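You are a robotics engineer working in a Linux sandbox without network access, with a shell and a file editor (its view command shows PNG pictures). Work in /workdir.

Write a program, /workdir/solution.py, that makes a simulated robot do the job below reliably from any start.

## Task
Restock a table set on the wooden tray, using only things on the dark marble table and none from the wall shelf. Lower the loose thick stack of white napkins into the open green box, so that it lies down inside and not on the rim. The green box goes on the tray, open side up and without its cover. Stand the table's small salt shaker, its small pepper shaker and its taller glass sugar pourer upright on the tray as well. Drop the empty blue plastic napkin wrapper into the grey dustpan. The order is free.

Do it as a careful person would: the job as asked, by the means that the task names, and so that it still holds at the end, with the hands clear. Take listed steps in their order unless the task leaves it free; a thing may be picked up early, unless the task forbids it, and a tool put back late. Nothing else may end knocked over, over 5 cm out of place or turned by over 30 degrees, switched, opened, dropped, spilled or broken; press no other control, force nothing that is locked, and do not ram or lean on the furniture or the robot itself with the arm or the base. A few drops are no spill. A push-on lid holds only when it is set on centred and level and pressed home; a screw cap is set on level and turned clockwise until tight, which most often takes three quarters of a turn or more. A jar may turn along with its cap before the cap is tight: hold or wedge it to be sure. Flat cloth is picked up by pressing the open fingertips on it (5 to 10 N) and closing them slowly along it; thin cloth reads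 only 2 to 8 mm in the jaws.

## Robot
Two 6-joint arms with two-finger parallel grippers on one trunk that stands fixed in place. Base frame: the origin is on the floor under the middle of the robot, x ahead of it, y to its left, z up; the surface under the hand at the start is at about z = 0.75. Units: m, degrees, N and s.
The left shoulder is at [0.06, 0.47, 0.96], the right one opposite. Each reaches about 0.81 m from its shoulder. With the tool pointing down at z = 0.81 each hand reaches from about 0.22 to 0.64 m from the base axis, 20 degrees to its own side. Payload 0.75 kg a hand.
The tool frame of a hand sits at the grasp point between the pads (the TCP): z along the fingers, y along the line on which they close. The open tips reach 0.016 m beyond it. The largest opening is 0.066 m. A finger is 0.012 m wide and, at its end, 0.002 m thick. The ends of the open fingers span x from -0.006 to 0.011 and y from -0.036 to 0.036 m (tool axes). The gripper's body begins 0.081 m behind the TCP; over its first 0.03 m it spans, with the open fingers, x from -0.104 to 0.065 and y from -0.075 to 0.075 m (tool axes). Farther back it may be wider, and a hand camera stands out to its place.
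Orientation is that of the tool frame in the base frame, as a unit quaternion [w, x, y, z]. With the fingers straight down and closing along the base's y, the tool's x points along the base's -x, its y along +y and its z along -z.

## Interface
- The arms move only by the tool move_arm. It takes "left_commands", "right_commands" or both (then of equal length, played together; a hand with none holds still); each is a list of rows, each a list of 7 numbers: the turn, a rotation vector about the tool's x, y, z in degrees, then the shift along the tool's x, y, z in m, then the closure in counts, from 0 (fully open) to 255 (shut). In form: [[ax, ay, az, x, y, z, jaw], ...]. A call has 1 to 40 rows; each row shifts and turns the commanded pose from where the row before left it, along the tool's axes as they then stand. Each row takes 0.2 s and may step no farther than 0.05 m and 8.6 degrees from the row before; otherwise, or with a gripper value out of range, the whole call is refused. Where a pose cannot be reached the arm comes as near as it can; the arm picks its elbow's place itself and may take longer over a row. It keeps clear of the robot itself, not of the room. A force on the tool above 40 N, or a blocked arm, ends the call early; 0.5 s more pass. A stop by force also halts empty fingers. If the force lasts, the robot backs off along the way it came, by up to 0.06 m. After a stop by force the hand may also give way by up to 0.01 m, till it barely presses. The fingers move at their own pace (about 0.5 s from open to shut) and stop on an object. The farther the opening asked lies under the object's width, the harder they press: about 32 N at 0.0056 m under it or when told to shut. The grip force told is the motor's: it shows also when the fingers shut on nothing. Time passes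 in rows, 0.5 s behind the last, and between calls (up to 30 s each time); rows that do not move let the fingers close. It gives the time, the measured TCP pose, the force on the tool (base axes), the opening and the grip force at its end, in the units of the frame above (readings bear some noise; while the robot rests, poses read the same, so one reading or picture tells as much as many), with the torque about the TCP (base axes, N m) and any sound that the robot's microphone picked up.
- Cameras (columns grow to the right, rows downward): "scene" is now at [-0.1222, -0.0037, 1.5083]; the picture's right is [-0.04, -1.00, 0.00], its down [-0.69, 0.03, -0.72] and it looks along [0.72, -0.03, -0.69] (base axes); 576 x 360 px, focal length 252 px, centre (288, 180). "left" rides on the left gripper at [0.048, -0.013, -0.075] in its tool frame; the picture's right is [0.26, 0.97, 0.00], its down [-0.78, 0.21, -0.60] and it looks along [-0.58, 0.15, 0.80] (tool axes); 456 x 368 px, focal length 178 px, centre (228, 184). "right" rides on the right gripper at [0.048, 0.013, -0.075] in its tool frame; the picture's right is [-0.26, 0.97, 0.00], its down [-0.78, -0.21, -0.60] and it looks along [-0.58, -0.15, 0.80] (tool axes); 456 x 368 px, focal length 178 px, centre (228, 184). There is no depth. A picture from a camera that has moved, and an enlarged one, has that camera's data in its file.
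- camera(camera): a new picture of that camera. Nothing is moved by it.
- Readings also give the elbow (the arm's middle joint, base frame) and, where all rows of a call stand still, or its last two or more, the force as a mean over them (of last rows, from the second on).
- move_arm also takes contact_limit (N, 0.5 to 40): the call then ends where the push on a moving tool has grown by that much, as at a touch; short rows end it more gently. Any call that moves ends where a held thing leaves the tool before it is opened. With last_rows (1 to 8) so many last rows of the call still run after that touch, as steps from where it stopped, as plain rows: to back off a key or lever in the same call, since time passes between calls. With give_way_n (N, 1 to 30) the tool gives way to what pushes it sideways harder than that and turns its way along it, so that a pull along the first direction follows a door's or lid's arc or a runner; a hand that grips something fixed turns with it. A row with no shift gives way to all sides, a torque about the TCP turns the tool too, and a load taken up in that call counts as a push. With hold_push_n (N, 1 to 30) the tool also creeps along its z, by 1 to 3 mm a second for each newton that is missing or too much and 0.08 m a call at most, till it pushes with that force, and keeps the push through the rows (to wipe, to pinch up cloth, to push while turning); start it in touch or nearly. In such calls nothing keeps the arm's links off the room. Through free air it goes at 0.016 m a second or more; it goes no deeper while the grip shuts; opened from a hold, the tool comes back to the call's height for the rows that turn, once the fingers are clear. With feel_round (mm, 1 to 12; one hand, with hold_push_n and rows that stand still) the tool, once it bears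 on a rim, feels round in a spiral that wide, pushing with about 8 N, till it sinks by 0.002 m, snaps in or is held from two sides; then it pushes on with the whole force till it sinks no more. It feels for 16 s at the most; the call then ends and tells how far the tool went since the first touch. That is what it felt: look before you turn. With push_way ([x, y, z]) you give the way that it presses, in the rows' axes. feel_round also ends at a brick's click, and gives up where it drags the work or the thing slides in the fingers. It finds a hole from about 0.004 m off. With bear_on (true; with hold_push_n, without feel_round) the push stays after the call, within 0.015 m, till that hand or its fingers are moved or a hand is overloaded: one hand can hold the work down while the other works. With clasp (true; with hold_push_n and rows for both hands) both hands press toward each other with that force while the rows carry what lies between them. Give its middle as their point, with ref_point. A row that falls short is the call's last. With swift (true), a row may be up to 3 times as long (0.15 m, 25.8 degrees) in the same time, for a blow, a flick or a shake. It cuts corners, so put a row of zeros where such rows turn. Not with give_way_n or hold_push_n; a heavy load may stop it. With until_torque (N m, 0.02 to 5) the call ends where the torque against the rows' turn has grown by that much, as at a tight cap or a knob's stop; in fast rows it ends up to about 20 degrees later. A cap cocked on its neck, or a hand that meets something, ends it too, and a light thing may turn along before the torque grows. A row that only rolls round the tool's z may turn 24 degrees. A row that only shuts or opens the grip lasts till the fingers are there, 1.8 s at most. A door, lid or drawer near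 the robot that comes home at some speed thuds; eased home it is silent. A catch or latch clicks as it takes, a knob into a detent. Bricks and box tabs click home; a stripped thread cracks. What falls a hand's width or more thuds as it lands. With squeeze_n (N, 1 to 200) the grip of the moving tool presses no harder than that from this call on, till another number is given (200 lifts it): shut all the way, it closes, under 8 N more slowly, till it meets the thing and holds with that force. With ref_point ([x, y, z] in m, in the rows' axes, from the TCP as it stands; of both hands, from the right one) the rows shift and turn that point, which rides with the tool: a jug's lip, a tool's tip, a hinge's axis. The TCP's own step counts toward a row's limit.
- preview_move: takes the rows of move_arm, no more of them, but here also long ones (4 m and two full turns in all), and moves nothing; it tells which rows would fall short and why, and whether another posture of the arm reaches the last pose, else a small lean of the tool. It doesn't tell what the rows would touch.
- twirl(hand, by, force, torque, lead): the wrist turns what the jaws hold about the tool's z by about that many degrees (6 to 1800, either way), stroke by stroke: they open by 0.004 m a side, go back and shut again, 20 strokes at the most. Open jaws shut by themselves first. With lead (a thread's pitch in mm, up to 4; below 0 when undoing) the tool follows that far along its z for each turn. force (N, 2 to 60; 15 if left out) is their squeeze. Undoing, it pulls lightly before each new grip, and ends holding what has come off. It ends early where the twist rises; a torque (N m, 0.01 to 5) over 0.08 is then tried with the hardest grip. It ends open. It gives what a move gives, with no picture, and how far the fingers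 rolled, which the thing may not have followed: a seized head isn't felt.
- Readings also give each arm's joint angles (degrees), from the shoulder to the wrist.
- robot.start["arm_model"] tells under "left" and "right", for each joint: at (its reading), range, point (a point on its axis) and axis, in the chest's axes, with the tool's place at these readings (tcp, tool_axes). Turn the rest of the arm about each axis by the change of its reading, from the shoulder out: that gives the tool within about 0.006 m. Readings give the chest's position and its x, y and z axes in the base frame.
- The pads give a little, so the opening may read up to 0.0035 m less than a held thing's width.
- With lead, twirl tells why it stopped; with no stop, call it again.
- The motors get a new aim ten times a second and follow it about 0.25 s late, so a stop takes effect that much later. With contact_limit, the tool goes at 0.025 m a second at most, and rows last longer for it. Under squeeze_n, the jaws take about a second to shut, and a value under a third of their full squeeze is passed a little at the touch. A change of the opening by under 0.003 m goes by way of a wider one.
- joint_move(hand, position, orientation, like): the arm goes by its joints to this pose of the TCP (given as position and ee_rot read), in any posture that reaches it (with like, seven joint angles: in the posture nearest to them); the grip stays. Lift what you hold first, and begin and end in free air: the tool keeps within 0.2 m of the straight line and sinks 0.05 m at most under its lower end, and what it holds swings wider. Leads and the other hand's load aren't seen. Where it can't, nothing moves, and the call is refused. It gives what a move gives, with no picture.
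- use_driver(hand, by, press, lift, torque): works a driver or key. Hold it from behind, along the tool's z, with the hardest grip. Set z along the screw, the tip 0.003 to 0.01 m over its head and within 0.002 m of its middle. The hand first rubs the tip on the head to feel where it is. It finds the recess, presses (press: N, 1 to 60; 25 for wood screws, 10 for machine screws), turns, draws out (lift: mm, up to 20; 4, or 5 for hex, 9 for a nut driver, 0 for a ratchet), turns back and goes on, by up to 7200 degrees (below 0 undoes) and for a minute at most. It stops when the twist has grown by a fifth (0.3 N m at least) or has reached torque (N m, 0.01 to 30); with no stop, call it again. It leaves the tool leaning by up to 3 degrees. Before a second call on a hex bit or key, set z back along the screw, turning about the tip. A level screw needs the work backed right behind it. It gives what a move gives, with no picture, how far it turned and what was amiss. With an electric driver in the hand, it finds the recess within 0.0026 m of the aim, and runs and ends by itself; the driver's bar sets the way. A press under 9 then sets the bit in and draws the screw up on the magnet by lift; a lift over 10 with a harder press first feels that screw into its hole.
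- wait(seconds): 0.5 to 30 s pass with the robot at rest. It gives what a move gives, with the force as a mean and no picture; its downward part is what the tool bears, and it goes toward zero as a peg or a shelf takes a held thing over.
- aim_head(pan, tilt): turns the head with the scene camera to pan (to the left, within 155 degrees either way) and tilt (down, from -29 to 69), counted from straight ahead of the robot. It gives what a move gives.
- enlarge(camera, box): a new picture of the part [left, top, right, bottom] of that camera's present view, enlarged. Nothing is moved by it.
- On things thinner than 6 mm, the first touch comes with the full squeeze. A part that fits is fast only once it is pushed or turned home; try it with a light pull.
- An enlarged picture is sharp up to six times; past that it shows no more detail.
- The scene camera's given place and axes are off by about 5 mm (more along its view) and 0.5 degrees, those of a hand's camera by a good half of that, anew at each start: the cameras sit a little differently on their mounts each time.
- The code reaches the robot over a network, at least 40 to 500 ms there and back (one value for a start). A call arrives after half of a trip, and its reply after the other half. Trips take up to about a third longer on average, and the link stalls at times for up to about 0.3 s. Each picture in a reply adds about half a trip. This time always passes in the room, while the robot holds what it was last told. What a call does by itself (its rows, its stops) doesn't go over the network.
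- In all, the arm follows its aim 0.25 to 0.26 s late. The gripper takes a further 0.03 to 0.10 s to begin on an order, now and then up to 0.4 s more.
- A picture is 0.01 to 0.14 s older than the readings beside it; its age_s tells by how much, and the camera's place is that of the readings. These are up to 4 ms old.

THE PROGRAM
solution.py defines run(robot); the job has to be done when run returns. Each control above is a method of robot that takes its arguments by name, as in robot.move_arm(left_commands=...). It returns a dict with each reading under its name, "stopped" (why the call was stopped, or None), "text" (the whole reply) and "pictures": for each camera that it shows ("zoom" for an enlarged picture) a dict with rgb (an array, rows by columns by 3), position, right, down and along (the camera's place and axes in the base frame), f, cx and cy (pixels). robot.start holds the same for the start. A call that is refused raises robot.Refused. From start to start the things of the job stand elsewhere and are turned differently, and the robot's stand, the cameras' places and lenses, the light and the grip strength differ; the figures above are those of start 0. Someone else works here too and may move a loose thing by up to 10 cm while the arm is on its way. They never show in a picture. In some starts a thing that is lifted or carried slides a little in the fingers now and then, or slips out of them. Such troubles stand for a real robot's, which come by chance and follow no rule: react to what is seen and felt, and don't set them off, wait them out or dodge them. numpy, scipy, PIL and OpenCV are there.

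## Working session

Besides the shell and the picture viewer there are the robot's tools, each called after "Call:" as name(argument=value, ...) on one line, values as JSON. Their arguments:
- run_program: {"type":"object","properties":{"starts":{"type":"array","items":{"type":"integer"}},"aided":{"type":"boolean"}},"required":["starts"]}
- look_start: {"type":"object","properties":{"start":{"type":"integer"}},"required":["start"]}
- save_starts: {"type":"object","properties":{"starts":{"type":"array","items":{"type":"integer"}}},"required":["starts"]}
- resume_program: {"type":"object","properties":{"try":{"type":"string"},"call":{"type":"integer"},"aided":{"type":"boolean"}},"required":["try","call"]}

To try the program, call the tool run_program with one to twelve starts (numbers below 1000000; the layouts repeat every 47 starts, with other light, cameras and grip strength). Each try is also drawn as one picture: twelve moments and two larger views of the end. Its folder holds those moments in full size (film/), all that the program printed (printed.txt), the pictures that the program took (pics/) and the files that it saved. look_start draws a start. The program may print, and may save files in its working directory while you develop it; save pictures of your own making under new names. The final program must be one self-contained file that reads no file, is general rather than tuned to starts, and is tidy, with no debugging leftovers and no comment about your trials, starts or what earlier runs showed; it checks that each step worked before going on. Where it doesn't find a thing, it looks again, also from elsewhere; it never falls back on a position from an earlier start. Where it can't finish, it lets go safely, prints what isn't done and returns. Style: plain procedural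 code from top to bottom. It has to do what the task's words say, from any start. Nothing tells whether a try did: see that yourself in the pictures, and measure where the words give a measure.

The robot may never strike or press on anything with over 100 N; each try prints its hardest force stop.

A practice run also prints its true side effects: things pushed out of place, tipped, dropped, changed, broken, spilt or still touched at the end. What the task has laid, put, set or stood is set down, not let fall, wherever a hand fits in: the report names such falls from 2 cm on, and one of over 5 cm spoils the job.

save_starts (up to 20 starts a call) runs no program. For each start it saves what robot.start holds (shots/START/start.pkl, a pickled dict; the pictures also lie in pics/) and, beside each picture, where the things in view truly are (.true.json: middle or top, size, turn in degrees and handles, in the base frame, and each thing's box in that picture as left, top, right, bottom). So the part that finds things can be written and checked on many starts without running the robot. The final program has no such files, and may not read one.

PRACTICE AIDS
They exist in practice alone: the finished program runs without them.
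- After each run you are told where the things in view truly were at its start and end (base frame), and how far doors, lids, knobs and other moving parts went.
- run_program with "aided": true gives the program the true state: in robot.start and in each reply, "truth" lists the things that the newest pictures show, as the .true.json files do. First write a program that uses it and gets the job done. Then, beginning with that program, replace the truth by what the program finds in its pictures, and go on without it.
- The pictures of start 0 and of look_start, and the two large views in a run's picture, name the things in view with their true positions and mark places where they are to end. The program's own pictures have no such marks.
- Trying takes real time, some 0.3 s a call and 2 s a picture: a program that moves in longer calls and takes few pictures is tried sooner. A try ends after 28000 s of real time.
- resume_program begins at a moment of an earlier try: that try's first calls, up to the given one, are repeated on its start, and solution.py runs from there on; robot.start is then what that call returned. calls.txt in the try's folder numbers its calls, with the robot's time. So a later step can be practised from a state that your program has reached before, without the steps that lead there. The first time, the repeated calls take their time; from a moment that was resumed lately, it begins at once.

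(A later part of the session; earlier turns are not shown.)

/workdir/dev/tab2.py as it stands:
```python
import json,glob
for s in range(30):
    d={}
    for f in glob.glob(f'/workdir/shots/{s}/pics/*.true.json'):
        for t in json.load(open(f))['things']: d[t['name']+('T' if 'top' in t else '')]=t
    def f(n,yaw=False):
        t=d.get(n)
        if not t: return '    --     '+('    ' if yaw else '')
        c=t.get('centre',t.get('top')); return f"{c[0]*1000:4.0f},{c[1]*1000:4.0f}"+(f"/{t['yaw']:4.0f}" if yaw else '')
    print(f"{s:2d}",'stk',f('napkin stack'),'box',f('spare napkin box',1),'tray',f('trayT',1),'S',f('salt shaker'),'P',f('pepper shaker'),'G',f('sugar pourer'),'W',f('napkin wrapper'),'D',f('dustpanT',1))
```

```bash
cd /workdir && cat dev/plan.py
```

```text
# ------------------------------------------------------------------ planning
TRAY_FLOOR = TABLE + 0.009
# What each thing takes up: middle (x, y), half length, half width, rounding and height, in its own axes.
SOLIDS = {
    "deck": [(0, 0, 0.18, 0.7, 0, 0.085)],
    "stack": [(0, 0, 0.052, 0.052, 0, 0.034)],
    "standing stack": [(0, 0, 0.017, 0.052, 0, 0.103)],
    "box": [(0, 0, 0.058, 0.058, 0, 0.06)],
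    "cream box": [(0, 0, 0.06, 0.06, 0, 0.07), (0, 0, 0.02, 0.02, 0.025, 0.14)],
    "tray": [(0.122, 0, 0.008, 0.18, 0, 0.042), (-0.122, 0, 0.008, 0.18, 0, 0.042),
             (0, 0.172, 0.13, 0.008, 0, 0.062), (0, -0.172, 0.13, 0.008, 0, 0.062)],
    "dustpan": [(0, 0, 0.085, 0.123, 0, 0.05), (-0.145, 0, 0.066, 0.014, 0, 0.064)],
    "wrapper": [(0, 0, 0.08, 0.09, 0, 0.042)],
    "pourer": [(0, 0, 0, 0, 0.034, 0.135)],
    "salt": [(0, 0, 0, 0, 0.021, 0.088)],
    "pepper": [(0, 0, 0, 0, 0.021, 0.088)],
}
# Sections of a finger along the tool's z: its two edges in x, and its thickness.
FINGER_SHAPE = ((0.016, -0.002, 0.010, 0.002), (-0.005, -0.009, 0.013, 0.011), (-0.025, -0.015, 0.016, 0.02),
                (-0.05, -0.02, 0.028, 0.028), (-0.07, -0.02, 0.028, 0.03))
GRIPPER_BODY = np.r_[np.mgrid[-0.104:0.065:8j, -0.075:0.075:7j, -0.081:-0.111:2j].reshape(3, -1).T,
                     np.mgrid[-0.04:0.04:2j, -0.04:0.04:2j, -0.14:-0.22:3j].reshape(3, -1).T]
JOINT_LIMITS = np.radians([[-170, -100, 34, -160, 15, -160], [170, 67, 160, 160, 121, 160]])
NOTHING = np.zeros((0, 3))


def finger_points(opening, side):
    return np.array([[x, side * (opening / 2 + y), z] for z, front, back, thick in FINGER_SHAPE
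                     for x in (front, back) for y in (0, thick)])


def hand_points(opening):
    """Points all over the fingers, the gripper's body and the wrist, in the tool frame."""
    return np.r_[finger_points(opening, 1), finger_points(opening, -1), GRIPPER_BODY]


def footprint(name, p, yaw):
    """Points round the foot of a thing."""
    _, _, length, width, rounding, _ = SOLIDS[name][0]
    angles = np.arange(24) * np.pi / 12
    ways = np.c_[np.cos(angles), np.sin(angles), np.zeros(24)]
    return p + (ways / np.abs(ways).max(1, keepdims=True) * [length, width, 0] + ways * rounding) @ rot_z(yaw).T


def distances(points, skip=()):
    """How far each of some points lies from the known things."""
    least = np.full(len(points), np.inf)
    for name, thing in things.items():
        if name not in skip:
            local = (points - thing["p"]) @ rot_z(thing["yaw"])
            for x, y, length, width, rounding, height in SOLIDS[name]:
                outside = np.abs(local[:, :2] - [x, y]) - [length, width]
                beside = np.hypot(*np.maximum(outside, 0).T) + np.minimum(outside.max(1), 0) - rounding
                least = np.minimum(least, np.maximum(beside, local[:, 2] - height))
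    return least


def clearance(points, skip=()):
    return distances(points, skip).min()


def floor_under(points):
    """Some points, let down on to the tray or the table."""
    inside = False
    if "tray" in things:
        local = (points - things["tray"]["p"]) @ rot_z(things["tray"]["yaw"])
        inside = np.all(np.abs(local[..., :2]) < [0.114, 0.164], -1)
    return points * [1, 1, 0] + np.multiply.outer(np.where(inside, TRAY_FLOOR, TABLE), UP)


def strain(hand, p, R):
    """How awkward a tool pose is for the arm: near 0 when it is easy, and above 10 when it is out of reach."""
    q = inverse(hand, p, R)
    margin = np.minimum(q - JOINT_LIMITS[0], JOINT_LIMITS[1] - q).min()
    roll = abs(twist(hand, p, R))
    if margin < 0 or roll > np.radians(150):
        return 20 - margin
    return 3 * np.exp(-margin / 0.15) + 0.3 * roll**2


def cost(hand, p, R, opening, skip=(), lift=0.06):
    """How awkward and how cramped a tool pose is, with some lift from it; above 10 it won't do."""
    awkward = max(strain(hand, p, R), strain(hand, p + UP * lift, R))
    if awkward > 10:
        return awkward + 10
    return awkward + 10 * np.exp(-(clearance(p + hand_points(opening) @ R.T, skip) - 0.003) / 0.008)


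def route(hand, p, R, step, lowest, load, skip):
    """Tool poses up, across and down to a pose, at the least height that keeps the hand and its load clear."""
    start = at, axes = tool_pose(hand)
    points = np.r_[hand_points(arms[hand]["opening"]), load]
    floor = max(at[2], p[2], lowest)
    for height in np.arange(floor, floor + 0.2, 0.015):
        above = (np.r_[at[:2], height], axes), (np.r_[p[:2], height], R)
        for bow in (0, 0.15, -0.15, 0.3, -0.3):
            across = line(hand, *above, step, bow)
            if (bow == 0 or strain(hand, *across[len(across) // 2]) < 10) \
                    and clearance(np.concatenate([a + points @ b.T for a, b in across]), skip) > 0.018:
                return line(hand, start, above[0], step) + [above[0]] + across + [above[1]] \
                    + line(hand, above[1], (p, R), step)
    return line(hand, start, above[0], step) + line(hand, *above, step) + line(hand, above[1], (p, R), step)


def quarter_turns(yaw):
    return yaw + np.arange(4) * np.pi / 2


def nearest_quarter(yaw, to):
    return to + wrap(yaw - to, np.pi / 2)


def tool_for(pose, held):
    """The tool pose that brings a held thing to a pose."""
    R = pose[1] @ held[1].T
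    return pose[0] - R @ held[0], R


def in_tool(hand, pose):
    """A pose as seen from a hand's tool frame."""
    at, axes = tool_pose(hand)
    return axes.T @ (pose[0] - at), axes.T @ pose[1]


def on_tray(x, y):
    """A point of the tray's floor, given in the tray's axes."""
    tray = things["tray"]
    return np.r_[tray["p"][:2], TRAY_FLOOR] + rot_z(tray["yaw"]) @ [x, y, 0]


def tray_spots(margin, hand, count):
    """The spots on the tray, so far from its walls, that lie nearest to a shoulder, in the tray's axes."""
    spots = np.mgrid[margin - 0.114:0.114 - margin:7j, margin - 0.164:0.164 - margin:13j].reshape(2, -1).T
    return np.array(sorted(spots, key=lambda spot: reach_to(hand, on_tray(*spot)))[:count])


def reach_to(hand, p):
    return np.hypot(p[0] - SHOULDER[0], p[1] + SIDE[hand] * SHOULDER[1])


def wall_grip(p, yaw, side, lean):
    """The tool pose that pinches the left (1) or right (-1) wall of a box whose walls run along `yaw`."""
    R = pointing(yaw, lean)
    tips = p + side * 0.0567 * R[:, 1] + UP * 0.042
    return tips - 0.016 * R[:, 2] - 0.004 * R[:, 0] + heading(yaw) * 0.008 * np.tan(lean), R


def plan_box(skip=()):
    """The cost, the hand, its grip (side, lean, heading), and the box's spot and turn on the tray."""
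    box, skip = things["box"], ("box", "stack", *skip)
    places = []
    for spot in tray_spots(0.072, "left", 24):
        for turn in np.arange(24) * np.pi / 12:
            p, yaw = on_tray(*spot), things["tray"]["yaw"] + turn
            room = clearance(footprint("box", p, yaw), skip)
            if room > 0.003:
                places.append((10 * np.exp(-(room - 0.003) / 0.007) + 10 * reach_to("left", p), spot, turn, p, yaw))
    options = []
    for hand in SIDE:
        for lean in np.radians([20, 30, 40, 50]):
            for side in (1, -1):
                pick, pick_yaw = min((cost(hand, *wall_grip(box["p"], yaw, side, lean), 0.03, skip), yaw)
                                     for yaw in quarter_turns(box["yaw"]))
                options += [(pick + cramped + cost(hand, *wall_grip(p, yaw, side, lean), 0.02, skip) + lean,
                             hand, side, lean, pick_yaw, spot, turn)
                            for cramped, spot, turn, p, yaw in places if abs(wrap(yaw - bearing(hand, p))) < 1.2]
    return min(options, key=lambda option: option[0], default=None)


def share_out_tray():
    """Keep room for the box, and give the pourer and the shakers spots well apart within the right arm's reach."""
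    plan = plan_box(skip=("wrapper", *JARS))
    spots = tray_spots(0.05, "right", 45)
    reach = np.array([reach_to("right", on_tray(*spot)) for spot in spots])
    single = np.exp((reach - 0.66) / 0.04) + np.exp(-(np.linalg.norm(spots - plan[5], axis=1) - 0.125) / 0.012)
    pair = np.exp(-(np.linalg.norm(spots[:, None] - spots, axis=2) - 0.078) / 0.012) + (single[:, None] + single) / 2
    total = pair[:, :, None] + pair[:, None] + pair
    chosen = sorted(np.unravel_index(total.argmin(), total.shape), reverse=True)
    state["spots"] = list(spots[chosen])


JAR_GRIP = {"pourer": 0.121, "salt": 0.07, "pepper": 0.07}


def jar_grip(name, foot, yaw, lean):
    R = pointing(yaw, lean)
    return foot + UP * JAR_GRIP[name] - 0.003 * R[:, 0], R


def plan_jar(hand, name, target):
    """The cost, the hand's lean, and its headings for picking a jar up and for setting it down."""
    def pose_cost(foot, yaw, lean, opening):
        p, R = jar_grip(name, foot, yaw, lean)
        return max(cost(hand, p, R, opening, (name,)), cost(hand, p - 0.07 * R[:, 2], R, opening, (name,), 0))

    def best_heading(foot, lean, opening):
        return min((pose_cost(foot, yaw, lean, opening), yaw)
                   for yaw in bearing(hand, foot) + np.radians(np.arange(-90, 91, 15)))

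    options = []
    for lean in np.radians([0, 10, 20, 30, 40, 50]):
        pick, pick_yaw = best_heading(things[name]["p"], lean, FULL_OPENING)
        place, place_yaw = best_heading(target, lean, 2 * JARS[name][0] + 0.02)
        options.append((pick + place + 2 * lean, lean, pick_yaw, place_yaw))
    return min(options)


PINCH_LEAN, PINCH_TOUCH, PINCH_OPEN, STACK_TILT = np.radians(55), 0.036, 0.06, np.radians(30)


def edge_grip(p, yaw, roll, opening):
    """The tool pose with one fingertip low on the stack's side and the other over its top; `yaw` heads for its middle."""
    R = pointing(yaw, PINCH_LEAN) @ rot_z(roll)
    across = heading(yaw) * np.cos(PINCH_LEAN) + UP * np.sin(PINCH_LEAN)
    return p - heading(yaw) * 0.0485 + UP * 0.003 + across * (opening / 2 + 0.002) - R @ [0.004, 0, 0.016], R


def stack_in_box(yaw, gap, height):
    """The stack's pose, dipping toward `yaw`, with its low end so far from the box's wall and so high over the table."""
    R = rot_z(yaw) @ rot_y(STACK_TILT)
    ahead = 0.0555 - gap - 0.0515 * np.cos(STACK_TILT) - 0.034 * np.sin(STACK_TILT)
    return things["box"]["p"] + heading(yaw) * ahead + UP * (height + 0.0515 * np.sin(STACK_TILT)), R


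def plan_stack():
    """The cost, the hand's roll, and its headings for pinching the stack and for lowering it into the box."""
    def best_heading(yaw, pose, opening, skip):
        """Of four headings; a hand that comes from the side leaves the head camera a free view."""
        return min((cost("left", *pose(a), opening, skip, 0.075) + wrap(a + np.pi / 2) ** 2, a) for a in quarter_turns(yaw))

    stack, options = things["stack"], []
    for roll in (np.pi / 2, -np.pi / 2):
        p, R = edge_grip(np.zeros(3), 0, roll, PINCH_TOUCH)
        held = (-R.T @ p, R.T)
        pick, pick_yaw = best_heading(stack["yaw"], lambda a: edge_grip(stack["p"] - heading(a) * 0.015, a, roll, PINCH_OPEN),
                                      PINCH_OPEN, ("stack",))
        place, place_yaw = best_heading(things["box"]["yaw"], lambda a: tool_for(stack_in_box(a, 0, 0.003), held),
                                        0.04, ("stack", "box"))
        options.append((pick + place, roll, pick_yaw, place_yaw))
    return min(options)
```

```bash
cd /workdir && cat dev/act.py
```

```text
# ------------------------------------------------------------ looking around
CLEAR_HEIGHT = 0.93


def travel(hand, p, R, height=CLEAR_HEIGHT, step=0.04, within=None, opening=None):
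    """Rise to a height, cross over and come down to a tool pose."""
    at, axes = tool_pose(hand)
    poses = [(at, axes), (np.r_[at[:2], max(at[2], height)], axes), (np.r_[p[:2], max(p[2], height)], R), (p, R)]
    path = [q for a, b in zip(poses, poses[1:]) if np.linalg.norm(a[0] - b[0]) + np.abs(a[1] - b[1]).max() > 0.002
            for q in line(hand, a, b, step)]
    stopped = follow(hand, path, opening)
    devmove(hand, p, R, stopped)  # DEV
    return stopped or (within and move(hand, p, R, within=within))


def park(hand):
    travel(hand, np.array([0.22, 0.49 * SIDE[hand], 1.06]), pointing(0), 1.0, opening=FULL_OPENING)


def survey():
    """Map the table with the head camera."""
    note(state["robot"].aim_head(pan=0, tilt=50))
    for hand in SIDE:
        park(hand)
    view = table_view()
    state["table colour"] = marble_pattern(view)[2]
    tray = find_block(dict(from_head(view), **{"depth spread": 0.015}), "tray")
    state["head error"] = tray["lift"] if tray else 0
    view = from_head(view)
    state["marble"], bare, _ = marble_pattern(view, view["hidden"])
    state["bare"] = bare > 0
    things["deck"] = {"p": UP * TABLE, "yaw": 0}
    for name in ("tray", "dustpan", "stack", "box", "wrapper", *JARS):
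        spot(view, name)
    devsave("survey", view)  # DEV


def spot(view, name, near=None):
    """Look for a thing in a picture, anywhere or near a point, and note where it is. Says whether it was found."""
    if name in JARS:
        low, high = ((0.15, -0.62), (0.62, 0.25)) if near is None else (near - 0.13, near + 0.13)
        others = [things[other]["p"] for other in JARS if other != name and other in things]
        found = next((f for f in find_jar(view, name, low, high)
                      if f["score"] > 0.5 and all(np.linalg.norm(f["p"] - p) > 0.035 for p in others)), None)
    elif name == "wrapper":
        found = find_wrapper(view)
    else:
        found = find_block(view, name)
    devfound(name, found)  # DEV
    if found:
        things[name] = found
    return bool(found)


def calibrate(hand):
    """Find out how an arm's readings differ from the truth."""
    side = SIDE[hand]
    views = []
    for x, y, yaw, lean in ((0.42, 0.40, -10, 10), (0.33, 0.27, 20, -15), (0.33, 0.10, -60, 0)):
        move(hand, [x, y * side, 0.98], pointing(np.radians(yaw * side), np.radians(lean)), step=0.04)
        views.append(picture(hand))
    find_mount(hand, views + [state["robot"].start["pictures"][hand]])
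    for view in views:
        view = locate(hand, view)
        devsave("calib", view)  # DEV


def recheck(hand, name):
    """Look at a thing with a hand's camera. Says whether it still stands about where it was."""
    before = things[name]
    view = hand_view(hand)
    devsave(name, view)  # DEV
    return spot(view, name, before["p"]) and np.linalg.norm(things[name]["p"] - before["p"]) < 0.015


# ------------------------------------------------------ shakers and the pourer
JAR_GRIP = {"pourer": 0.123, "salt": 0.072, "pepper": 0.072}


def jar_grip(name, foot, yaw, lean):
    R = pointing(yaw, lean)
    return foot + UP * JAR_GRIP[name] - 0.003 * R[:, 0], R


def plan_jar(hand, name):
    """The lean, the heading for picking a jar up, and the spot and heading for setting it down."""
    def best_heading(foot, lean, among):
        return min((cost(hand, *jar_grip(name, foot, yaw, lean), FULL_OPENING, (name,), among), yaw)
                   for yaw in bearing(hand, foot) + np.radians(np.arange(-75, 76, 15)))

    planned = dict(things, box=box_spot())
    spots = [(p, clearance(footprint(name, p, 0), (name, "tray"), planned)) for p in tray_spots(JARS[name][5] + 0.02)]
    spots = sorted((p for p, room in spots if room > 0.025), key=lambda p: np.linalg.norm(p - SHOULDER))[:12]
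    options = []
    for lean in np.radians([0, 10, 20, 30]):
        pick_cost, pick_yaw = best_heading(things[name]["p"], lean, things)
        for p in spots:
            place_cost, place_yaw = best_heading(p, lean, things)
            crowding = 3 * np.exp(-clearance(footprint(name, p, 0), (name, "tray"), planned) / 0.03)
            options.append((pick_cost + place_cost + crowding + lean, lean, pick_yaw, p, place_yaw))
    best = min(options, key=lambda option: option[0])
    log("plan", name, round(best[0], 2), np.degrees(best[1]), np.degrees(best[2]), best[3], np.degrees(best[4]))  # DEV
    return best[1:]


def move_jar(name):
    hand = "right"
    lean, yaw, target, end_yaw = plan_jar(hand, name)
    p, R = jar_grip(name, things[name]["p"], yaw, lean)
    travel(hand, p + UP * 0.09, R, opening=FULL_OPENING)
    recheck(hand, name)
    p, R = jar_grip(name, things[name]["p"], yaw, lean)
    move(hand, p + UP * 0.04, R, within=0.003)
    recheck(hand, name)
    p, R = jar_grip(name, things[name]["p"], yaw, lean)
    move(hand, p + UP * 0.03, R, within=0.002)
    move(hand, p, R, step=0.008, within=0.003)
    set_jaws(hand, 0, 4, squeeze_n=200)
    at, axes = tool_pose(hand)
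    held = axes.T @ (things[name]["p"] - at) * [1, 0, 1]
    devsave("held " + name, hand_view(hand))  # DEV
    R = rot_z(end_yaw - yaw) @ axes
    p = target - R @ held
    travel(hand, p + UP * 0.02, R, height=at[2] + 0.1, step=0.025, within=0.003)
    devsave("over " + name, hand_view(hand))  # DEV
    move(hand, p - UP * 0.004, R, step=0.004)
    set_jaws(hand, FULL_OPENING, 4)
    things[name] = {"p": target, "yaw": 0}
    move(hand, p + UP * 0.07, R, step=0.015)
    devsave("placed " + name, hand_view(hand))  # DEV


# --------------------------------------------------------------- the wrapper
def move_wrapper(turn=0.0, inward=0.02):
    hand = "left"
    wrapper = things["wrapper"]
    yaw = wrapper["yaw"] - np.radians(105) + turn
    R = pointing(yaw, np.radians(10))
    p = wrapper["p"] - inward * heading(wrapper["yaw"]) + UP * 0.02
    travel(hand, p + UP * 0.12, R, opening=FULL_OPENING)
    recheck(hand, "wrapper")
    move(hand, p + UP * 0.04, R, within=0.003)
    move(hand, p, R, step=0.008)
    set_jaws(hand, 0, 6, squeeze_n=200)
    devsave("held wrapper", hand_view(hand))  # DEV
    move(hand, p + UP * 0.13, R, step=0.02)
    devsave("lifted wrapper", hand_view(hand)); close_view(p + UP * 0.1, 0.15)  # DEV
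    pan = things["dustpan"]
    goal = pan["p"] + 0.015 * heading(pan["yaw"]) - inward * heading(wrapper["yaw"])
    R = from_vector(np.cross(heading(bearing(hand, goal)), UP) * np.radians(15)) @ R
    move(hand, goal + UP * 0.15, R, step=0.025)
    move(hand, goal + UP * 0.05, R, step=0.015)
    close_view(goal, 0.15)  # DEV
    set_jaws(hand, FULL_OPENING, 3)
    move(hand, goal + UP * 0.17, R, step=0.02)
    things["wrapper"] = {"p": pan["p"], "yaw": wrapper["yaw"]}
    close_view(goal, 0.15)  # DEV


# ----------------------------------------------------------------- the stack
DIAGONAL = 0.0728


def corner_grip(p, yaw, height=0.031):
    """The tool pose that takes the stack by the corner from which `yaw` heads for its middle."""
    return p - heading(yaw) * (DIAGONAL - 0.024) + UP * height, pointing(yaw)


def quarter_turns(yaw):
    return yaw + np.arange(4) * np.pi / 2


def nearest_quarter(yaw, to):
    return to + wrap(yaw - to, np.pi / 2)


def stack_in_box(box, yaw, tilt, ahead, height):
    """The stack's pose, dipping toward `yaw`, with the middle of its underside so far ahead of and above the box's."""
    return box["p"] + heading(yaw) * ahead + UP * height, rot_z(yaw) @ rot_y(tilt) @ rot_z(np.pi / 4)


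def tool_for(pose, held):
    """The tool pose that brings a held thing to a pose."""
    R = pose[1] @ held[1].T
    return pose[0] - R @ held[0], R


def move_stack(tilt=np.radians(18), height=0.031):
    hand = "left"
    box = things["box"]
    ideal = (np.array([-(DIAGONAL - 0.02), 0, height]), TOOL_DOWN @ rot_z(np.pi / 4))
    box_yaw = min(quarter_turns(box["yaw"] + np.pi / 4),
                  key=lambda a: cost(hand, *tool_for(stack_in_box(box, a, tilt, 0, 0.027), ideal), 0.05, ("box", "stack")))
    p, R = tool_for(stack_in_box(box, box_yaw, 0, 0, 0.12), ideal)
    travel(hand, p, R, opening=FULL_OPENING)
    recheck(hand, "box")
    box = things["box"]
    box_yaw = nearest_quarter(box["yaw"] + np.pi / 4, box_yaw)

    stack = things["stack"]
    yaw = min(quarter_turns(stack["yaw"] + np.pi / 4),
              key=lambda a: cost(hand, *corner_grip(stack["p"], a), FULL_OPENING, ("stack",)))
    p, R = corner_grip(stack["p"], yaw, height)
    travel(hand, p + UP * 0.1, R)
    recheck(hand, "stack")
    stack = things["stack"]
    yaw = nearest_quarter(stack["yaw"] + np.pi / 4, yaw)
    p, R = corner_grip(stack["p"], yaw, height)
    back = heading(yaw) * 0.006
    move(hand, p - back + UP * 0.035, R, within=0.002)
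    move(hand, p - back, R, step=0.01)
    move(hand, p, R, step=0.004, within=0.002)
    set_jaws(hand, 0, 4, squeeze_n=200)
    view = hand_view(hand)
    devsave("held stack", view)  # DEV
    at, axes = tool_pose(hand)
    lying = fit_block(view, "stack", stack["p"], stack["yaw"], 0.015)
    devfound("stack", lying)  # DEV
    held = (axes.T @ (lying["p"] - at), axes.T @ rot_z(nearest_quarter(lying["yaw"], yaw + np.pi / 4)))
    devheld("table", held)  # DEV
    pull = next(d for d in np.arange(0, 0.12, 0.01)
                if clearance(footprint("stack", lying["p"] - heading(yaw) * d, lying["yaw"]), ("stack", "box")) > 0.012)
    move(hand, at - heading(yaw) * pull + UP * 0.002, R, step=0.008)
    move(hand, at - heading(yaw) * pull + UP * 0.09, R, step=0.012)
    move(hand, *tool_for(stack_in_box(box, box_yaw, 0, -0.01, 0.095), held), step=0.02)
    move(hand, *tool_for(stack_in_box(box, box_yaw, tilt, -0.01, 0.095), held), step=0.015, within=0.003)
    views = [hand_view(hand), close_view(box["p"] + UP * 0.08)]
    devsave("over box", views)  # DEV
    at, axes = tool_pose(hand)
    for looks in (views[:1], views):  # DEV
        p, R, score = fit_outline([(v, tint(v, "stack")) for v in looks], BLOCKS["stack"][0], at + axes @ held[0], axes @ held[1], np.array([0.01, 0.01, 0.01, 0.1, 0.1, 0.1]), 0.015)
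        devheld(f"air {score:.2f}", (axes.T @ (p - at), axes.T @ R))  # DEV
    held = (axes.T @ (p - at), axes.T @ R)
    move(hand, *tool_for(stack_in_box(box, box_yaw, tilt, -0.012, 0.09), held), step=0.01, within=0.002)
    move(hand, *tool_for(stack_in_box(box, box_yaw, tilt, -0.012, 0.066), held), step=0.005, within=0.003)
    close_view(box["p"] + UP * 0.05, 0.1)  # DEV
    move(hand, *tool_for(stack_in_box(box, box_yaw, tilt, 0.003, 0.066), held), step=0.003)
    close_view(box["p"] + UP * 0.05, 0.1)  # DEV
    move(hand, *tool_for(stack_in_box(box, box_yaw, tilt, 0.003, 0.027), held), step=0.004)
    close_view(box["p"] + UP * 0.05, 0.1); tlog("napkin stack"); tlog("spare napkin box")  # DEV
    set_jaws(hand, 0.06, 6)
    close_view(box["p"] + UP * 0.05, 0.1); tlog("napkin stack"); tlog("spare napkin box")  # DEV
    shift(hand, UP * 0.08, step=0.015)
    devsave("in box", hand_view(hand)); close_view(box["p"] + UP * 0.05, 0.1); tlog("napkin stack")  # DEV
    del things["stack"]


# ------------------------------------------------------------------- the box
def plan_box(spots):
    box = things["box"]
    options = []
    for lean in np.radians([15, 25, 35, 45]):
        for side in (1, -1):
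            pick_cost, yaw = min((cost("left", *wall_grip(box["p"], a, side, lean), 0.03, ("box",)), a)
                                 for a in quarter_turns(box["yaw"]))
            options += [(pick_cost + c + lean, lean, side, yaw, p, end_yaw) for c, p, end_yaw in box_places(spots, side, lean)]
    best = min(options, key=lambda option: option[0])
    log("plan box", round(best[0], 2), np.degrees(best[1]), best[2], np.degrees(best[3]), best[4], np.degrees(best[5]))  # DEV
    return best[1:]


def move_box():
    hand = "left"
    recheck(hand, "box")
    spots = sorted(tray_spots(0.075), key=lambda p: np.linalg.norm(p - MIRROR @ SHOULDER))[:16]
    lean, side, yaw, target, end_yaw = plan_box(spots)
    p, R = wall_grip(things["box"]["p"], yaw, side, lean)
    travel(hand, p + UP * 0.07 - heading(yaw) * 0.02, R, opening=0.03)
    recheck(hand, "box")
    box = things["box"]
    yaw = nearest_quarter(box["yaw"], yaw)
    p, R = wall_grip(box["p"], yaw, side, lean)
    move(hand, p + UP * 0.03, R, within=0.002)
    move(hand, p, R, step=0.008, within=0.002)
    set_jaws(hand, 0, 3, squeeze_n=200)
    devsave("held box", hand_view(hand))  # DEV
    p, R = wall_grip(target, end_yaw, side, lean)
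    travel(hand, p + UP * 0.075, R, height=p[2] + 0.075, step=0.02, within=0.003)
    devsave("over tray", [hand_view(hand), close_view(target + UP * 0.08)]); tlog("spare napkin box")  # DEV
    move(hand, p - UP * 0.003, R, step=0.006)
    set_jaws(hand, 0.025, 3)
    move(hand, p + UP * 0.08, R, step=0.015)
    things["box"] = {"p": target, "yaw": end_yaw}
    devsave("box placed", hand_view(hand))  # DEV
```

```bash
cd /workdir && cat dev/devlib.py dev/exp13.py dev/exp11.py dev/t_air.py dev/vload.py dev/t_plan.py dev/t_see.py dev/grid.py; python3 dev/tab2.py; ls runs; nproc
```

```text
import pickle
np.set_printoptions(precision=4,suppress=True,linewidth=250)
LOG=open('log.txt','w'); DEV={'n':-1,'truth':{},'t':0}
def log(*a):
    print(*[np.round(x,1) if isinstance(x,np.ndarray) and x.size and np.abs(x).max()>1.5 else x for x in a],file=LOG); LOG.flush()
def devnote(r):
    DEV['n']+=1; DEV['t']=r.get('time',DEV['t'])
    if 'left_position' in r: DEV['r']=r
    for t in r.get('truth',[]): DEV['truth'][t['name']+('_top' if 'top' in t else '')]=t
    return r
def devmove(h,p,R,stopped):
    at,ax=tool_pose(h); a=arms[h]
    e='jaws' if p is None else f"err={np.round(1000*(at-p),1)} rot={np.degrees(np.linalg.norm(to_vector(ax@R.T))):.1f}"
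    snd=[l for l in DEV['r']['text'].split('\n') if 'sound' in l or 'heard' in l]
    log(f"[{DEV['n']}] t={DEV['t']} {h[0]} p={at} {e} F={np.round(a['force'],0)} open={a['opening']} grip={a['grip']}",('STOP '+stopped[:110]) if stopped else '',*snd)
def T(name): return DEV['truth'][name]
def tlog(name): log('   ',{k:v for k,v in T(name).items() if k not in('box','size')})
rad=np.radians
NAME={'stack':'napkin stack','box':'spare napkin box','tray':'tray_top','dustpan':'dustpan_top','wrapper':'napkin wrapper','pourer':'sugar pourer','salt':'salt shaker','pepper':'pepper shaker'}
def devsave(tag,view):
    import copy
    keep=lambda v:{k:x for k,x in v.items() if k not in TINTS and k not in('colours','light')}
    with open('views.pkl','ab') as f:
        pickle.dump(dict(tag=tag,n=DEV['n'],views=[keep(v) for v in (view if isinstance(view,list) else [view])],truth=dict(DEV['truth']),things=copy.deepcopy(things),colour=state['table colour'],tool={h:tool_pose(h) for h in arms},opening={h:arms[h]['opening'] for h in arms}),f)
def devfound(name,f):
    t=DEV['truth'].get(NAME.get(name)); e=''
    if f and t:
        e=f"vs truth {((f['p']-np.array(t.get('centre',t.get('top'))))[:2]*1000).round(0)}"
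        if 'yaw' in t and name in BLOCKS: e+=f" {np.degrees(wrap(f['yaw']-rad(t['yaw']+90*(name=='tray')),BLOCKS[name][1])):.1f}"
    log('found',name,f and f"{f['p'].round(3)} {np.degrees(f['yaw']):.0f} s={f['score']:.2f}",e)
def devheld(tag,held):
    log('held',tag,(held[0]*1000).round(1),np.degrees(to_vector(held[1]@(TOOL_DOWN@rot_z(np.pi/4)).T)).round(1))
def rel(tag,yaw):
    close_view(tool_pose('left')[0],.15); t=T('napkin stack'); p,R=tool_pose('left'); c=np.array(t['centre'])+DEV['off']
    k=np.array(t['corners']); e=k[1]-k[0]
    log('>>',tag,'open',arms['left']['opening'],'grip',arms['left']['grip'],'c-tcp',(rot_z(-yaw)@(c-p)*1000).round(0),'top-cz',round(1000*(t['top_z']-t['centre'][2])),'yaw',round(np.degrees(wrap(np.arctan2(e[1],e[0])-yaw,np.pi/2)),1),'F',arms['left']['force'].round())
def edge_grip(p,yaw,lean,roll,opening,low=.003):
    R=pointing(yaw,lean)@rot_z(roll); across=heading(yaw)*np.cos(lean)+UP*np.sin(lean)
    return p-heading(yaw)*.0515+UP*low+across*(opening/2+.002)-R@[.004,0,.016],R
def pinch_try(lean,extra,low):
    h='left'; lean=rad(lean); log('>> TRY',round(np.degrees(lean)),extra,low)
    travel(h,np.array([.3,.42,.98]),pointing(0),opening=.06)
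    s=find_block(close_view(things['stack']['p'],.25),'stack'); devfound('stack',s)
    if not s: return
    things['stack']=s; DEV['off']=(s['p']-T('napkin stack')['centre'])*[1,1,0]
    yaw=nearest_quarter(s['yaw'],rad(-83)); d=heading(yaw); G=lambda o,a=0:edge_grip(s['p']+d*a,yaw,lean,-np.pi/2,o,low)
    p,R=G(.06,-.015); travel(h,p+UP*.05,R); hand_view(h)
    move(h,p+UP*.02,R,within=.002); move(h,p,R,step=.005); move(h,*G(.06,.003),step=.005)
    o=(.034-low)/np.sin(lean)-.002-extra
    move(h,*G(o,.003),step=.002,opening=o); rel('touch',yaw); set_jaws(h,0,4,squeeze_n=200); rel('shut',yaw)
    at=tool_pose(h)[0]; q=np.array([.31,.31,at[2]]); R=rot_z(rad(-83)-yaw)@R; yaw=rad(-83)
    lost=move(h,np.r_[.31,at[1],at[2]+.004],R,step=.008) or move(h,q+UP*.09,R,step=.012); rel('lifted',yaw)
    for k in range(2):
        if lost: break
        lost=move(h,q+UP*.11+[0,.1,0],R,step=.045) or move(h,q+UP*.11,R,step=.045); rel('carried',yaw)
    if not lost:
        lost=move(h,q+UP*.12,rot_z(yaw)@rot_y(rad(30))@rot_z(-yaw)@R); rel('tilted',yaw); devsave('tilted',[close_view(q+UP*.1-[0,.04,0],.12),hand_view(h)])
        move(h,q+UP*.05,R,step=.02); move(h,q+UP*.008,R,step=.008)
    set_jaws(h,.04,3); shift(h,UP*.03-d*.03)
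def run(robot):
    begin(robot); survey(); calibrate('left')
    for a in((50,0,.003),(42,0,.003),(58,0,.003),(50,.008,.003),(58,.008,.002),(42,.008,.003),(35,.004,.003)): pinch_try(*a)
def hand_mask(view, hand):
    p, R = tool_pose(hand)
    points = hand_points(p, R, arms[hand]["opening"])
    mask = np.array(view["hidden"], np.uint8)
    for part in (points[:40:2], points[1:40:2], points[40:]):
        cv2.fillConvexPoly(mask, cv2.convexHull(project(view, part).astype(np.int32)), 1)
    return dict(view, hidden=mask > 0)
def overlay(name,views,shape,p,R):
    ims=[]
    for v in views:
        im=v['rgb'][...,::-1].copy(); im[v['hidden']]//=2; pts,_=outline(v,shape,p,R)
        for u in project(v,p+pts@R.T): cv2.circle(im,tuple(np.clip(u,-9,999).astype(int)),1,(0,0,255),-1)
        ims.append(im[:360])
    cv2.imwrite(name,np.hstack(ims))
def measure(hand,held,tag):
    at,axes=tool_pose(hand); pivot=held[1].T@-held[0]; shape=BLOCKS['stack'][0]-pivot
    views=[hand_mask(close_view(at+axes@held[0],.11),hand),hand_view(hand)]
    for looks in (views[:1],views):
        p,R,score=fit_outline([(v,tint(v,'stack')) for v in looks],shape,at,axes@held[1],np.array([.003,.003,.003,.1,.1,.1]),.02)
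        new=(axes.T@(p-R@pivot-at),axes.T@R); c=p-R@pivot+R[:,2]*.017; t=T('napkin stack')
        log('>> air',tag,f'{score:.2f}','open',arms[hand]['opening'],'turn',np.degrees(to_vector(R@(axes@held[1]).T)@axes).round(1),'shift',(axes.T@(p-at)*1000).round(1),'c err',((c-t['centre']-DEV['off'])*1000).round(1),'top err',round(1000*((p+shape@R.T)[:,2].max()-t['top_z']),1))
    overlay(f'air_{tag}.png',views,shape,p,R)
    return new
def st(tag):
    close_view(things['box']['p']+UP*.05,.1); s=T('napkin stack'); b=T('spare napkin box')
    log('>>',tag,'stack-box',((np.array(s['centre'])-b['centre'])*1000).round(),'top',s['top_z'],'box',b['centre'],b['yaw'],b['tilt'],'open',arms['left']['opening'],arms['left']['force'].round())
def move_stack(tilt=rad(20),lean=rad(17),height=.020,inset=.030):
    hand='left'; box=things['box']; R0=pointing(0,lean)
    ideal=(R0.T@np.array([DIAGONAL-.02,0,-height]),R0.T@rot_z(np.pi/4))
    box_yaw=min(quarter_turns(box['yaw']+np.pi/4),key=lambda a:cost(hand,*tool_for(stack_in_box(box,a,tilt,0,.027),ideal),.05,('box','stack')))
    travel(hand,*tool_for(stack_in_box(box,box_yaw,tilt,0,.11),ideal),opening=FULL_OPENING); recheck(hand,'box')
    box=things['box']; box_yaw=nearest_quarter(box['yaw']+np.pi/4,box_yaw)
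    DEV['off']=(box['p']-T('spare napkin box')['centre'])*[1,1,0]
    def grip(c,a): return c-heading(a)*(DIAGONAL-inset)+UP*height,pointing(a,lean)
    stack=things['stack']; yaw=min(quarter_turns(stack['yaw']+np.pi/4),key=lambda a:cost(hand,*grip(stack['p'],a),FULL_OPENING,('stack',)))
    p,R=grip(stack['p'],yaw); travel(hand,p-R[:,2]*.09,R); recheck(hand,'stack')
    stack=things['stack']; yaw=nearest_quarter(stack['yaw']+np.pi/4,yaw); p,R=grip(stack['p'],yaw); back=heading(yaw)*.01
    move(hand,p-back+UP*.035,R,within=.002); move(hand,p-back,R,step=.01); move(hand,p,R,step=.004)
    set_jaws(hand,0,4,squeeze_n=200); at,axes=tool_pose(hand)
    lying=fit_block(hand_mask(close_view(stack['p'],.11),hand),'stack',stack['p'],stack['yaw'],.015); devfound('stack',lying)
    held=(axes.T@(lying['p']-at),axes.T@rot_z(nearest_quarter(lying['yaw'],yaw+np.pi/4))); log('>> gripped',arms[hand]['opening'],(rot_z(-yaw)@(lying['p']-at)*1000).round(1),round(lying['score'],2))
    pull=next(d for d in np.arange(0,.12,.01) if clearance(footprint('stack',lying['p']-heading(yaw)*d,lying['yaw']),('stack','box','deck'))>.012)
    if move(hand,at-heading(yaw)*pull+UP*.002,R,step=.008) or move(hand,at-heading(yaw)*pull+UP*.09,R,step=.012): return st('LOST')
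    if move(hand,*tool_for(stack_in_box(box,box_yaw,0,-.01,.095),held),step=.015): return st('LOST')
    if move(hand,*tool_for(stack_in_box(box,box_yaw,tilt,-.01,.10),held),step=.015): return st('LOST')
    held=measure(hand,held,'a')
    for ahead,z,step,within in((-.012,.092,.01,.002),(-.012,.068,.005,None),(.003,.068,.003,None),(.003,.03,.004,None)):
        stop=move(hand,*tool_for(stack_in_box(box,box_yaw,tilt,ahead,z),held),step=step,within=within); st(f'{ahead} {z} {stop and stop[-30:]}')
        if stop: break
    set_jaws(hand,.06,6); st('opened'); shift(hand,UP*.1,step=.015); park(hand); st('end')
def run(robot):
    begin(robot); survey(); calibrate('left'); move_stack()
import sys; sys.path.insert(0,'/workdir/dev')
from vload import *
for f in ('core','see','plan'): exec(open(f'/workdir/dev/{f}.py').read())
np.set_printoptions(precision=1,suppress=True,linewidth=200)
def hand_mask(view,p,R,o):
    points = hand_points(p, R, o)
    mask = np.array(view["hidden"], np.uint8)
    for part in (points[:40:2], points[1:40:2], points[40:]):
        cv2.fillConvexPoly(mask, cv2.convexHull(project(view, part).astype(np.int32)), 1)
    return dict(view, hidden=mask > 0)
ims=[]
for s in (5,11):
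    rs=load(f'/workdir/runs/017_start{s}')
    for r,lean in zip([x for x in rs if x['tag']=='tilted'],(50,42,58,50,58,42,35)):
        state['table colour']=r['colour']; at,ax=r['tool']['left']; t=r['truth']['napkin stack']
        off=(r['things']['box']['p']-r['truth']['spare napkin box']['centre'])*[1,1,0]
        R0=rot_z(np.radians(-83))@rot_y(np.radians(30)); c0=at+R0@[0.057-(58-lean)*.0006,-.004,-.014]
        views=[hand_mask(r['views'][0],at,ax,r['opening']['left']),r['views'][1]]
        shape=BLOCKS['stack'][0]-UP*.017; line=f'{s} {lean} '
        for looks in (views[:1],views[1:],views):
            p,R,sc=fit_outline([(v,tint(v,'stack')) for v in looks],shape,c0,R0,np.array([.004]*3+[.08]*3),.015)
            line+=f"| {sc:.2f} c{(p-t['centre']-off)*1000} top {1000*((p+shape@R.T)[:,2].max()-t['top_z']):.1f} r{np.degrees(to_vector(R0.T@R))} "
        print(line)
        if lean==58:
            o=[]
            for v in views:
                im=v['rgb'][...,::-1].copy(); im[v['hidden']]//=2; pts,_=outline(v,shape,p,R)
                for u in project(v,p+pts@R.T): cv2.circle(im,tuple(np.clip(u,-9,999).astype(int)),1,(0,0,255),-1)
                o.append(im[:360])
            ims.append(np.hstack(o))
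cv2.imwrite('/workdir/dev/g.png',np.vstack(ims[::2]))
import pickle,sys
def load(path):
    out=[]
    with open(path+'/views.pkl','rb') as f:
        while True:
            try: out.append(pickle.load(f))
            except EOFError: return out
import sys,glob,json,time
for f in ('core','see','plan'): exec(open(f'/workdir/dev/{f}.py').read())
np.set_printoptions(precision=3,suppress=True,linewidth=200)
D=lambda a:int(round(np.degrees(wrap(a))))
def layout(s):
    d={}
    for f in glob.glob(f'/workdir/shots/{s}/pics/*.true.json'):
        for t in json.load(open(f))['things']: d[t['name']+('T' if 'top' in t else '')]=t
    things.clear(); P=lambda t:np.r_[t.get('centre',t.get('top'))[:2],TABLE]
    things['deck']={'p':UP*TABLE,'yaw':0}
    for n,k,y in(('stack','napkin stack',7),('box','spare napkin box',0),('tray','trayT',90),('dustpan','dustpanT',0),('wrapper','napkin wrapper',105),('pourer','sugar pourer',0),('salt','salt shaker',0),('pepper','pepper shaker',0)):
        things[n]={'p':P(d[k]),'yaw':np.radians(d[k].get('yaw',0)+y)}
    things['cream box']={'p':things['stack']['p']+[.23,-.67,0],'yaw':.14}
if __name__=='__main__':
  for s in range(30):
    layout(s); t=time.time(); share_out_tray(); out=f'{s:2d} '
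    del things['wrapper']
    for n,spot in zip(JARS,state['spots']):
        c,l,a,b=plan_jar('right',n,on_tray(*spot)); out+=f'{n[:2]} c{c:.1f} l{D(l)} | '; things[n]={'p':on_tray(*spot),'yaw':0}
    c,r,a,b=plan_stack(); out+=f'stk c{c:.1f} r{D(r)} {D(a)} {D(b)} | '; del things['stack']
    c,h,side,l,a,spot,turn=plan_box(); out+=f'box {h[0]} c{c-10*reach_to("left",on_tray(*spot)):.1f} s{side} l{D(l)} {D(a)} {(spot*1000).round().astype(int)} {D(turn+things["tray"]["yaw"])}'
    print(out,f'{time.time()-t:.1f}s')
import sys,pickle,time,glob
exec(open('dev/core.py').read()+open('dev/see.py').read())
np.set_printoptions(precision=2,suppress=True,linewidth=220)
NAME={'stack':'napkin stack','box':'spare napkin box','tray':'tray_top','dustpan':'dustpan_top','wrapper':'napkin wrapper','pourer':'sugar pourer','salt':'salt shaker','pepper':'pepper shaker'}
def true(t,n):
    e=t[NAME[n]]; return np.array(e.get('centre',e.get('top'))),np.radians(e.get('yaw',7 if n=='stack' else 90)+(90 if n=='tray' else 0))
def one(f):
    d=pickle.load(open(f,'rb')); v=d['view']; t=d['truth']; state['table colour']=d['colour']; o=f.split('/')[1]+' '; t0=time.time()
    for n in('stack','box','tray','dustpan','wrapper'):
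        r=find_wrapper(v) if n=='wrapper' else find_block(v,n); c,y=true(t,n)
        o+=f"{n[:3]} "+('None' if r is None else f"{((r['p']-c)[:2]*1000).round(0)}{np.degrees(wrap(r['yaw']-y,BLOCKS.get(n,(0,7))[1])):.0f}/{r['score']:.2f}")+' '
    o+=f"{time.time()-t0:.1f}s\n      "; t0=time.time()
    for n in JARS:
        r=find_jar(v,n,(.15,-.6),(.56,.2)); c,y=true(t,n)
        o+=f"{n} {((r[0]['p']-c)[:2]*1000).round(0)} {r[0]['score']:.2f}/{r[1]['score']:.2f} {(jar_score(v,n,r[0]['p'][None],.0015)*10).round().astype(int)} "
    return o+f"{time.time()-t0:.1f}s"
if __name__=='__main__':
    from multiprocessing import Pool
    for o in Pool(4).map(one,sorted(glob.glob('runs/*/survey.pkl'))): print(o)
import sys,cv2,numpy as np
out,n,w=sys.argv[1],int(sys.argv[2]),int(sys.argv[3])
ims=[]
for f in sys.argv[4:]:
    im=cv2.imread(f); im=cv2.resize(im,(w,int(im.shape[0]*w/im.shape[1])),interpolation=cv2.INTER_AREA if w<im.shape[1] else cv2.INTER_CUBIC)
    cv2.putText(im,'/'.join(f.split('/')[-3::2])[-28:],(3,14),0,0.45,(0,255,255),1); ims.append(im)
h=max(i.shape[0] for i in ims)
ims=[np.pad(i,((0,h-i.shape[0]),(0,0),(0,0))) for i in ims]
while len(ims)%n: ims.append(ims[0]*0)
cv2.imwrite(out,np.vstack([np.hstack(ims[i:i+n]) for i in range(0,len(ims),n)]))
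 0 stk  420, 230 box  347, -19/ -45 tray  618,-134/  90 S  397,-159 P  290,-282 G  457,-476 W  583, 471 D  650, 240/   0
 1 stk  420, 230 box  305,  80/ 111 tray  628, -83/ -99 S  327,-101 P  387,-238 G  466,-389 W  583, 471 D  680, 265/   0
 2 stk  370, 230 box  328,  -5/  75 tray  567,-103/  93 S  360,-243 P  281,-133 G  320,-332 W  533, 471 D  600, 240/   0
 3 stk  320, 230 box  264,  37/   6 tray  510, -90/ -90 S  287, -87 P  292,-194 G  207,-329 W  483, 471 D  550, 240/   0
 4 stk  420, 230 box  319,  69/ 117 tray  612,-156/  94 S  273,-155 P  331,-260 G  369,-347 W  583, 471 D  650, 240/   0
 5 stk  370, 280 box  344,  45/ 104 tray  560, -91/  89 S  346,-127 P  237,-110 G  317,-329 W  533, 521 D  639, 307/  -1
 6 stk  320, 230 box  249,  17/ -90 tray  547,-142/  86 S  302,-149 P  225,-347 G  365,-461 W  483, 471 D  550, 240/   0
 7 stk  370, 230 box  296,  44/  88 tray  560, -90/ -90 S  306,-110 P  311,-193 G  444,-406 W  533, 471 D  600, 240/   0
 8 stk  420, 230 box  355,  96/  15 tray  610, -90/ -90 S  376, -74 P  332,-179 G  327,-374 W  583, 471 D  650, 240/   0
 9 stk  420, 230 box  328,  48/ 122 tray  610, -90/ -90 S  361,-134 P  310,-214 G  397,-409 W  583, 471 D  650, 240/   0
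10 stk  420, 230 box  341,  89/  61 tray  617,-141/  84 S  331, -39 P  285,-291 G  373,-299 W  583, 471 D  650, 240/   0
11 stk  420, 230 box  352,  18/  54 tray  632,-106/ 100 S  280,-117 P  367,-169 G  326,-279 W  583, 471 D  650, 240/   0
12 stk  320, 230 box  255, 103/ 176 tray  510, -90/ -90 S  300, -94 P  364,-346 G  263,-399 W  483, 471 D  550, 240/   0
13 stk  420, 230 box  338,  81/ -35 tray  582, -96/ -88 S  287, -98 P  381,-242 G  413,-444 W  583, 471 D  650, 240/   0
14 stk  370, 230 box  275,  -6/ -72 tray  600,-163/ -91 S  377,-143 P  243,-297 G  326,-387 W  533, 471 D  600, 240/   0
15 stk  420, 230 box  311,   1/  83 tray  610, -90/ -90 S  363,-133 P  379,-323 G  460,-430 W  583, 471 D  609, 244/-174
16 stk  320, 230 box  248, -20/ -88 tray  506, -53/   5 S  229,-182 P  221,-268 G  215,-357 W  483, 471 D  550, 240/   0
17 stk  320, 280 box  282, 133/ 126 tray  510, -40/ -90 S  273,  -4 P  275,-184 G  373,-361 W  483, 521 D  585, 287/   1
18 stk  420, 230 box  322, -87/ -10 tray  638,-133/ -98 S  345,-220 P  403,-290 G  326,-333 W  583, 471 D  650, 240/   0
19 stk  420, 230 box  370, -20/ -27 tray  636, -95/  88 S  285,-168 P  444,-370 G  360,-374 W  583, 471 D  632, 256/  -3
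20 stk  420, 230 box  348, -16/  70 tray  610, -90/ -90 S  293,-182 P  438,-141 G  302,-317 W  583, 471 D  650, 240/   0
21 stk  370, 280 box  272, 153/  86 tray  560, -40/ -90 S  266, -59 P  244,-270 G  286,-365 W  533, 521 D  589, 287/ 177
22 stk  370, 230 box  267,  87/  77 tray  560, -90/ -90 S  249,-191 P  322,-227 G  301,-309 W  533, 471 D  600, 240/   0
23 stk  370, 230 box  295,  92/ -98 tray  576,-102/  90 S  279, -94 P  236,-196 G  361,-421 W  533, 471 D  600, 240/   0
24 stk  370, 230 box  306, 104/ -94 tray  536, -96/ -94 S  320,  -9 P  335,-261 G  339,-375 W  533, 471 D  600, 240/   0
25 stk  320, 230 box  252,  54/ 104 tray  532,-109/  85 S  245, -88 P  214,-201 G  415,-423 W  483, 471 D  508, 254/-177
26 stk  370, 230 box  274,  97/  71 tray  544, -86/ -95 S  298,-110 P  336,-241 G  438,-341 W  533, 471 D  600, 240/   0
27 stk  420, 230 box  339,  97/  -1 tray  643, -93/  94 S  298, -94 P  314,-265 G  428,-298 W  583, 471 D  650, 240/   0
28 stk  370, 230 box  263,  39/ -93 tray  560, -90/ -90 S  373, -83 P  321,-236 G  406,-437 W  533, 471 D  623, 258/  -2
29 stk  320, 230 box  251,  32/-167 tray  510, -90/ -90 S  306,-214 P  229,-265 G  274,-404 W  483, 471 D  550, 240/   0
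002_start1
004_start3
005_start21
006_start21
007_start21
007_start6
007_start8
008_start15
008_start21
009_start15
010_start15
010_start5
011_start0
011_start1
011_start2
011_start3
011_start4
011_start5
011_start6
011_start7
011_start8
011_start9
012_start7
013_start15
013_start7
014_start10
014_start11
014_start12
014_start13
014_start15
014_start7
015_start11
015_start13
015_start21
015_start5
016_start5
017_start11
017_start5
2
```

Call:
look_start(start=5)

```text
time: 0.0
left_position: [0.3616, 0.2099, 1.0479]
left_ee_rot: [-0.005, 0.001, 1.0, 0.003]
left_contact_force: [0.0, -0.2, 0.5]
left_moment: [-0.01, -0.04, 0.0]
left_opening: 0.0662
left_grasp_force: 0.1
left_joint angles: [40.8, 8.0, 0.0, 82.2, 0.1, 90.6, 40.6]
left_elbow: [0.1375, 0.4032, 1.251]
right_position: [0.2714, -0.1018, 1.0715]
right_ee_rot: [-0.003, 0.0, 1.0, -0.005]
right_contact_force: [-0.3, -1.3, 0.3]
right_moment: [0.0, -0.03, 0.0]
right_opening: 0.066
right_grasp_force: 0.0
right_joint angles: [60.2, 13.7, 0.0, 69.7, 0.0, 97.2, 60.1]
right_elbow: [0.1225, -0.3593, 1.2345]
chest position: [0.0, 0.0002, 0.96]
chest axes: [[1.0, 0.0, 0.0], [0.0, 1.0, 0.0], [0.0, 0.0, 1.0]]
head pan, tilt: [3.6, 57.4]
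pictures: runs/018_start5/pics/000_scene.png, runs/018_start5/pics/000_right.png, runs/018_start5/pics/000_left.png
```

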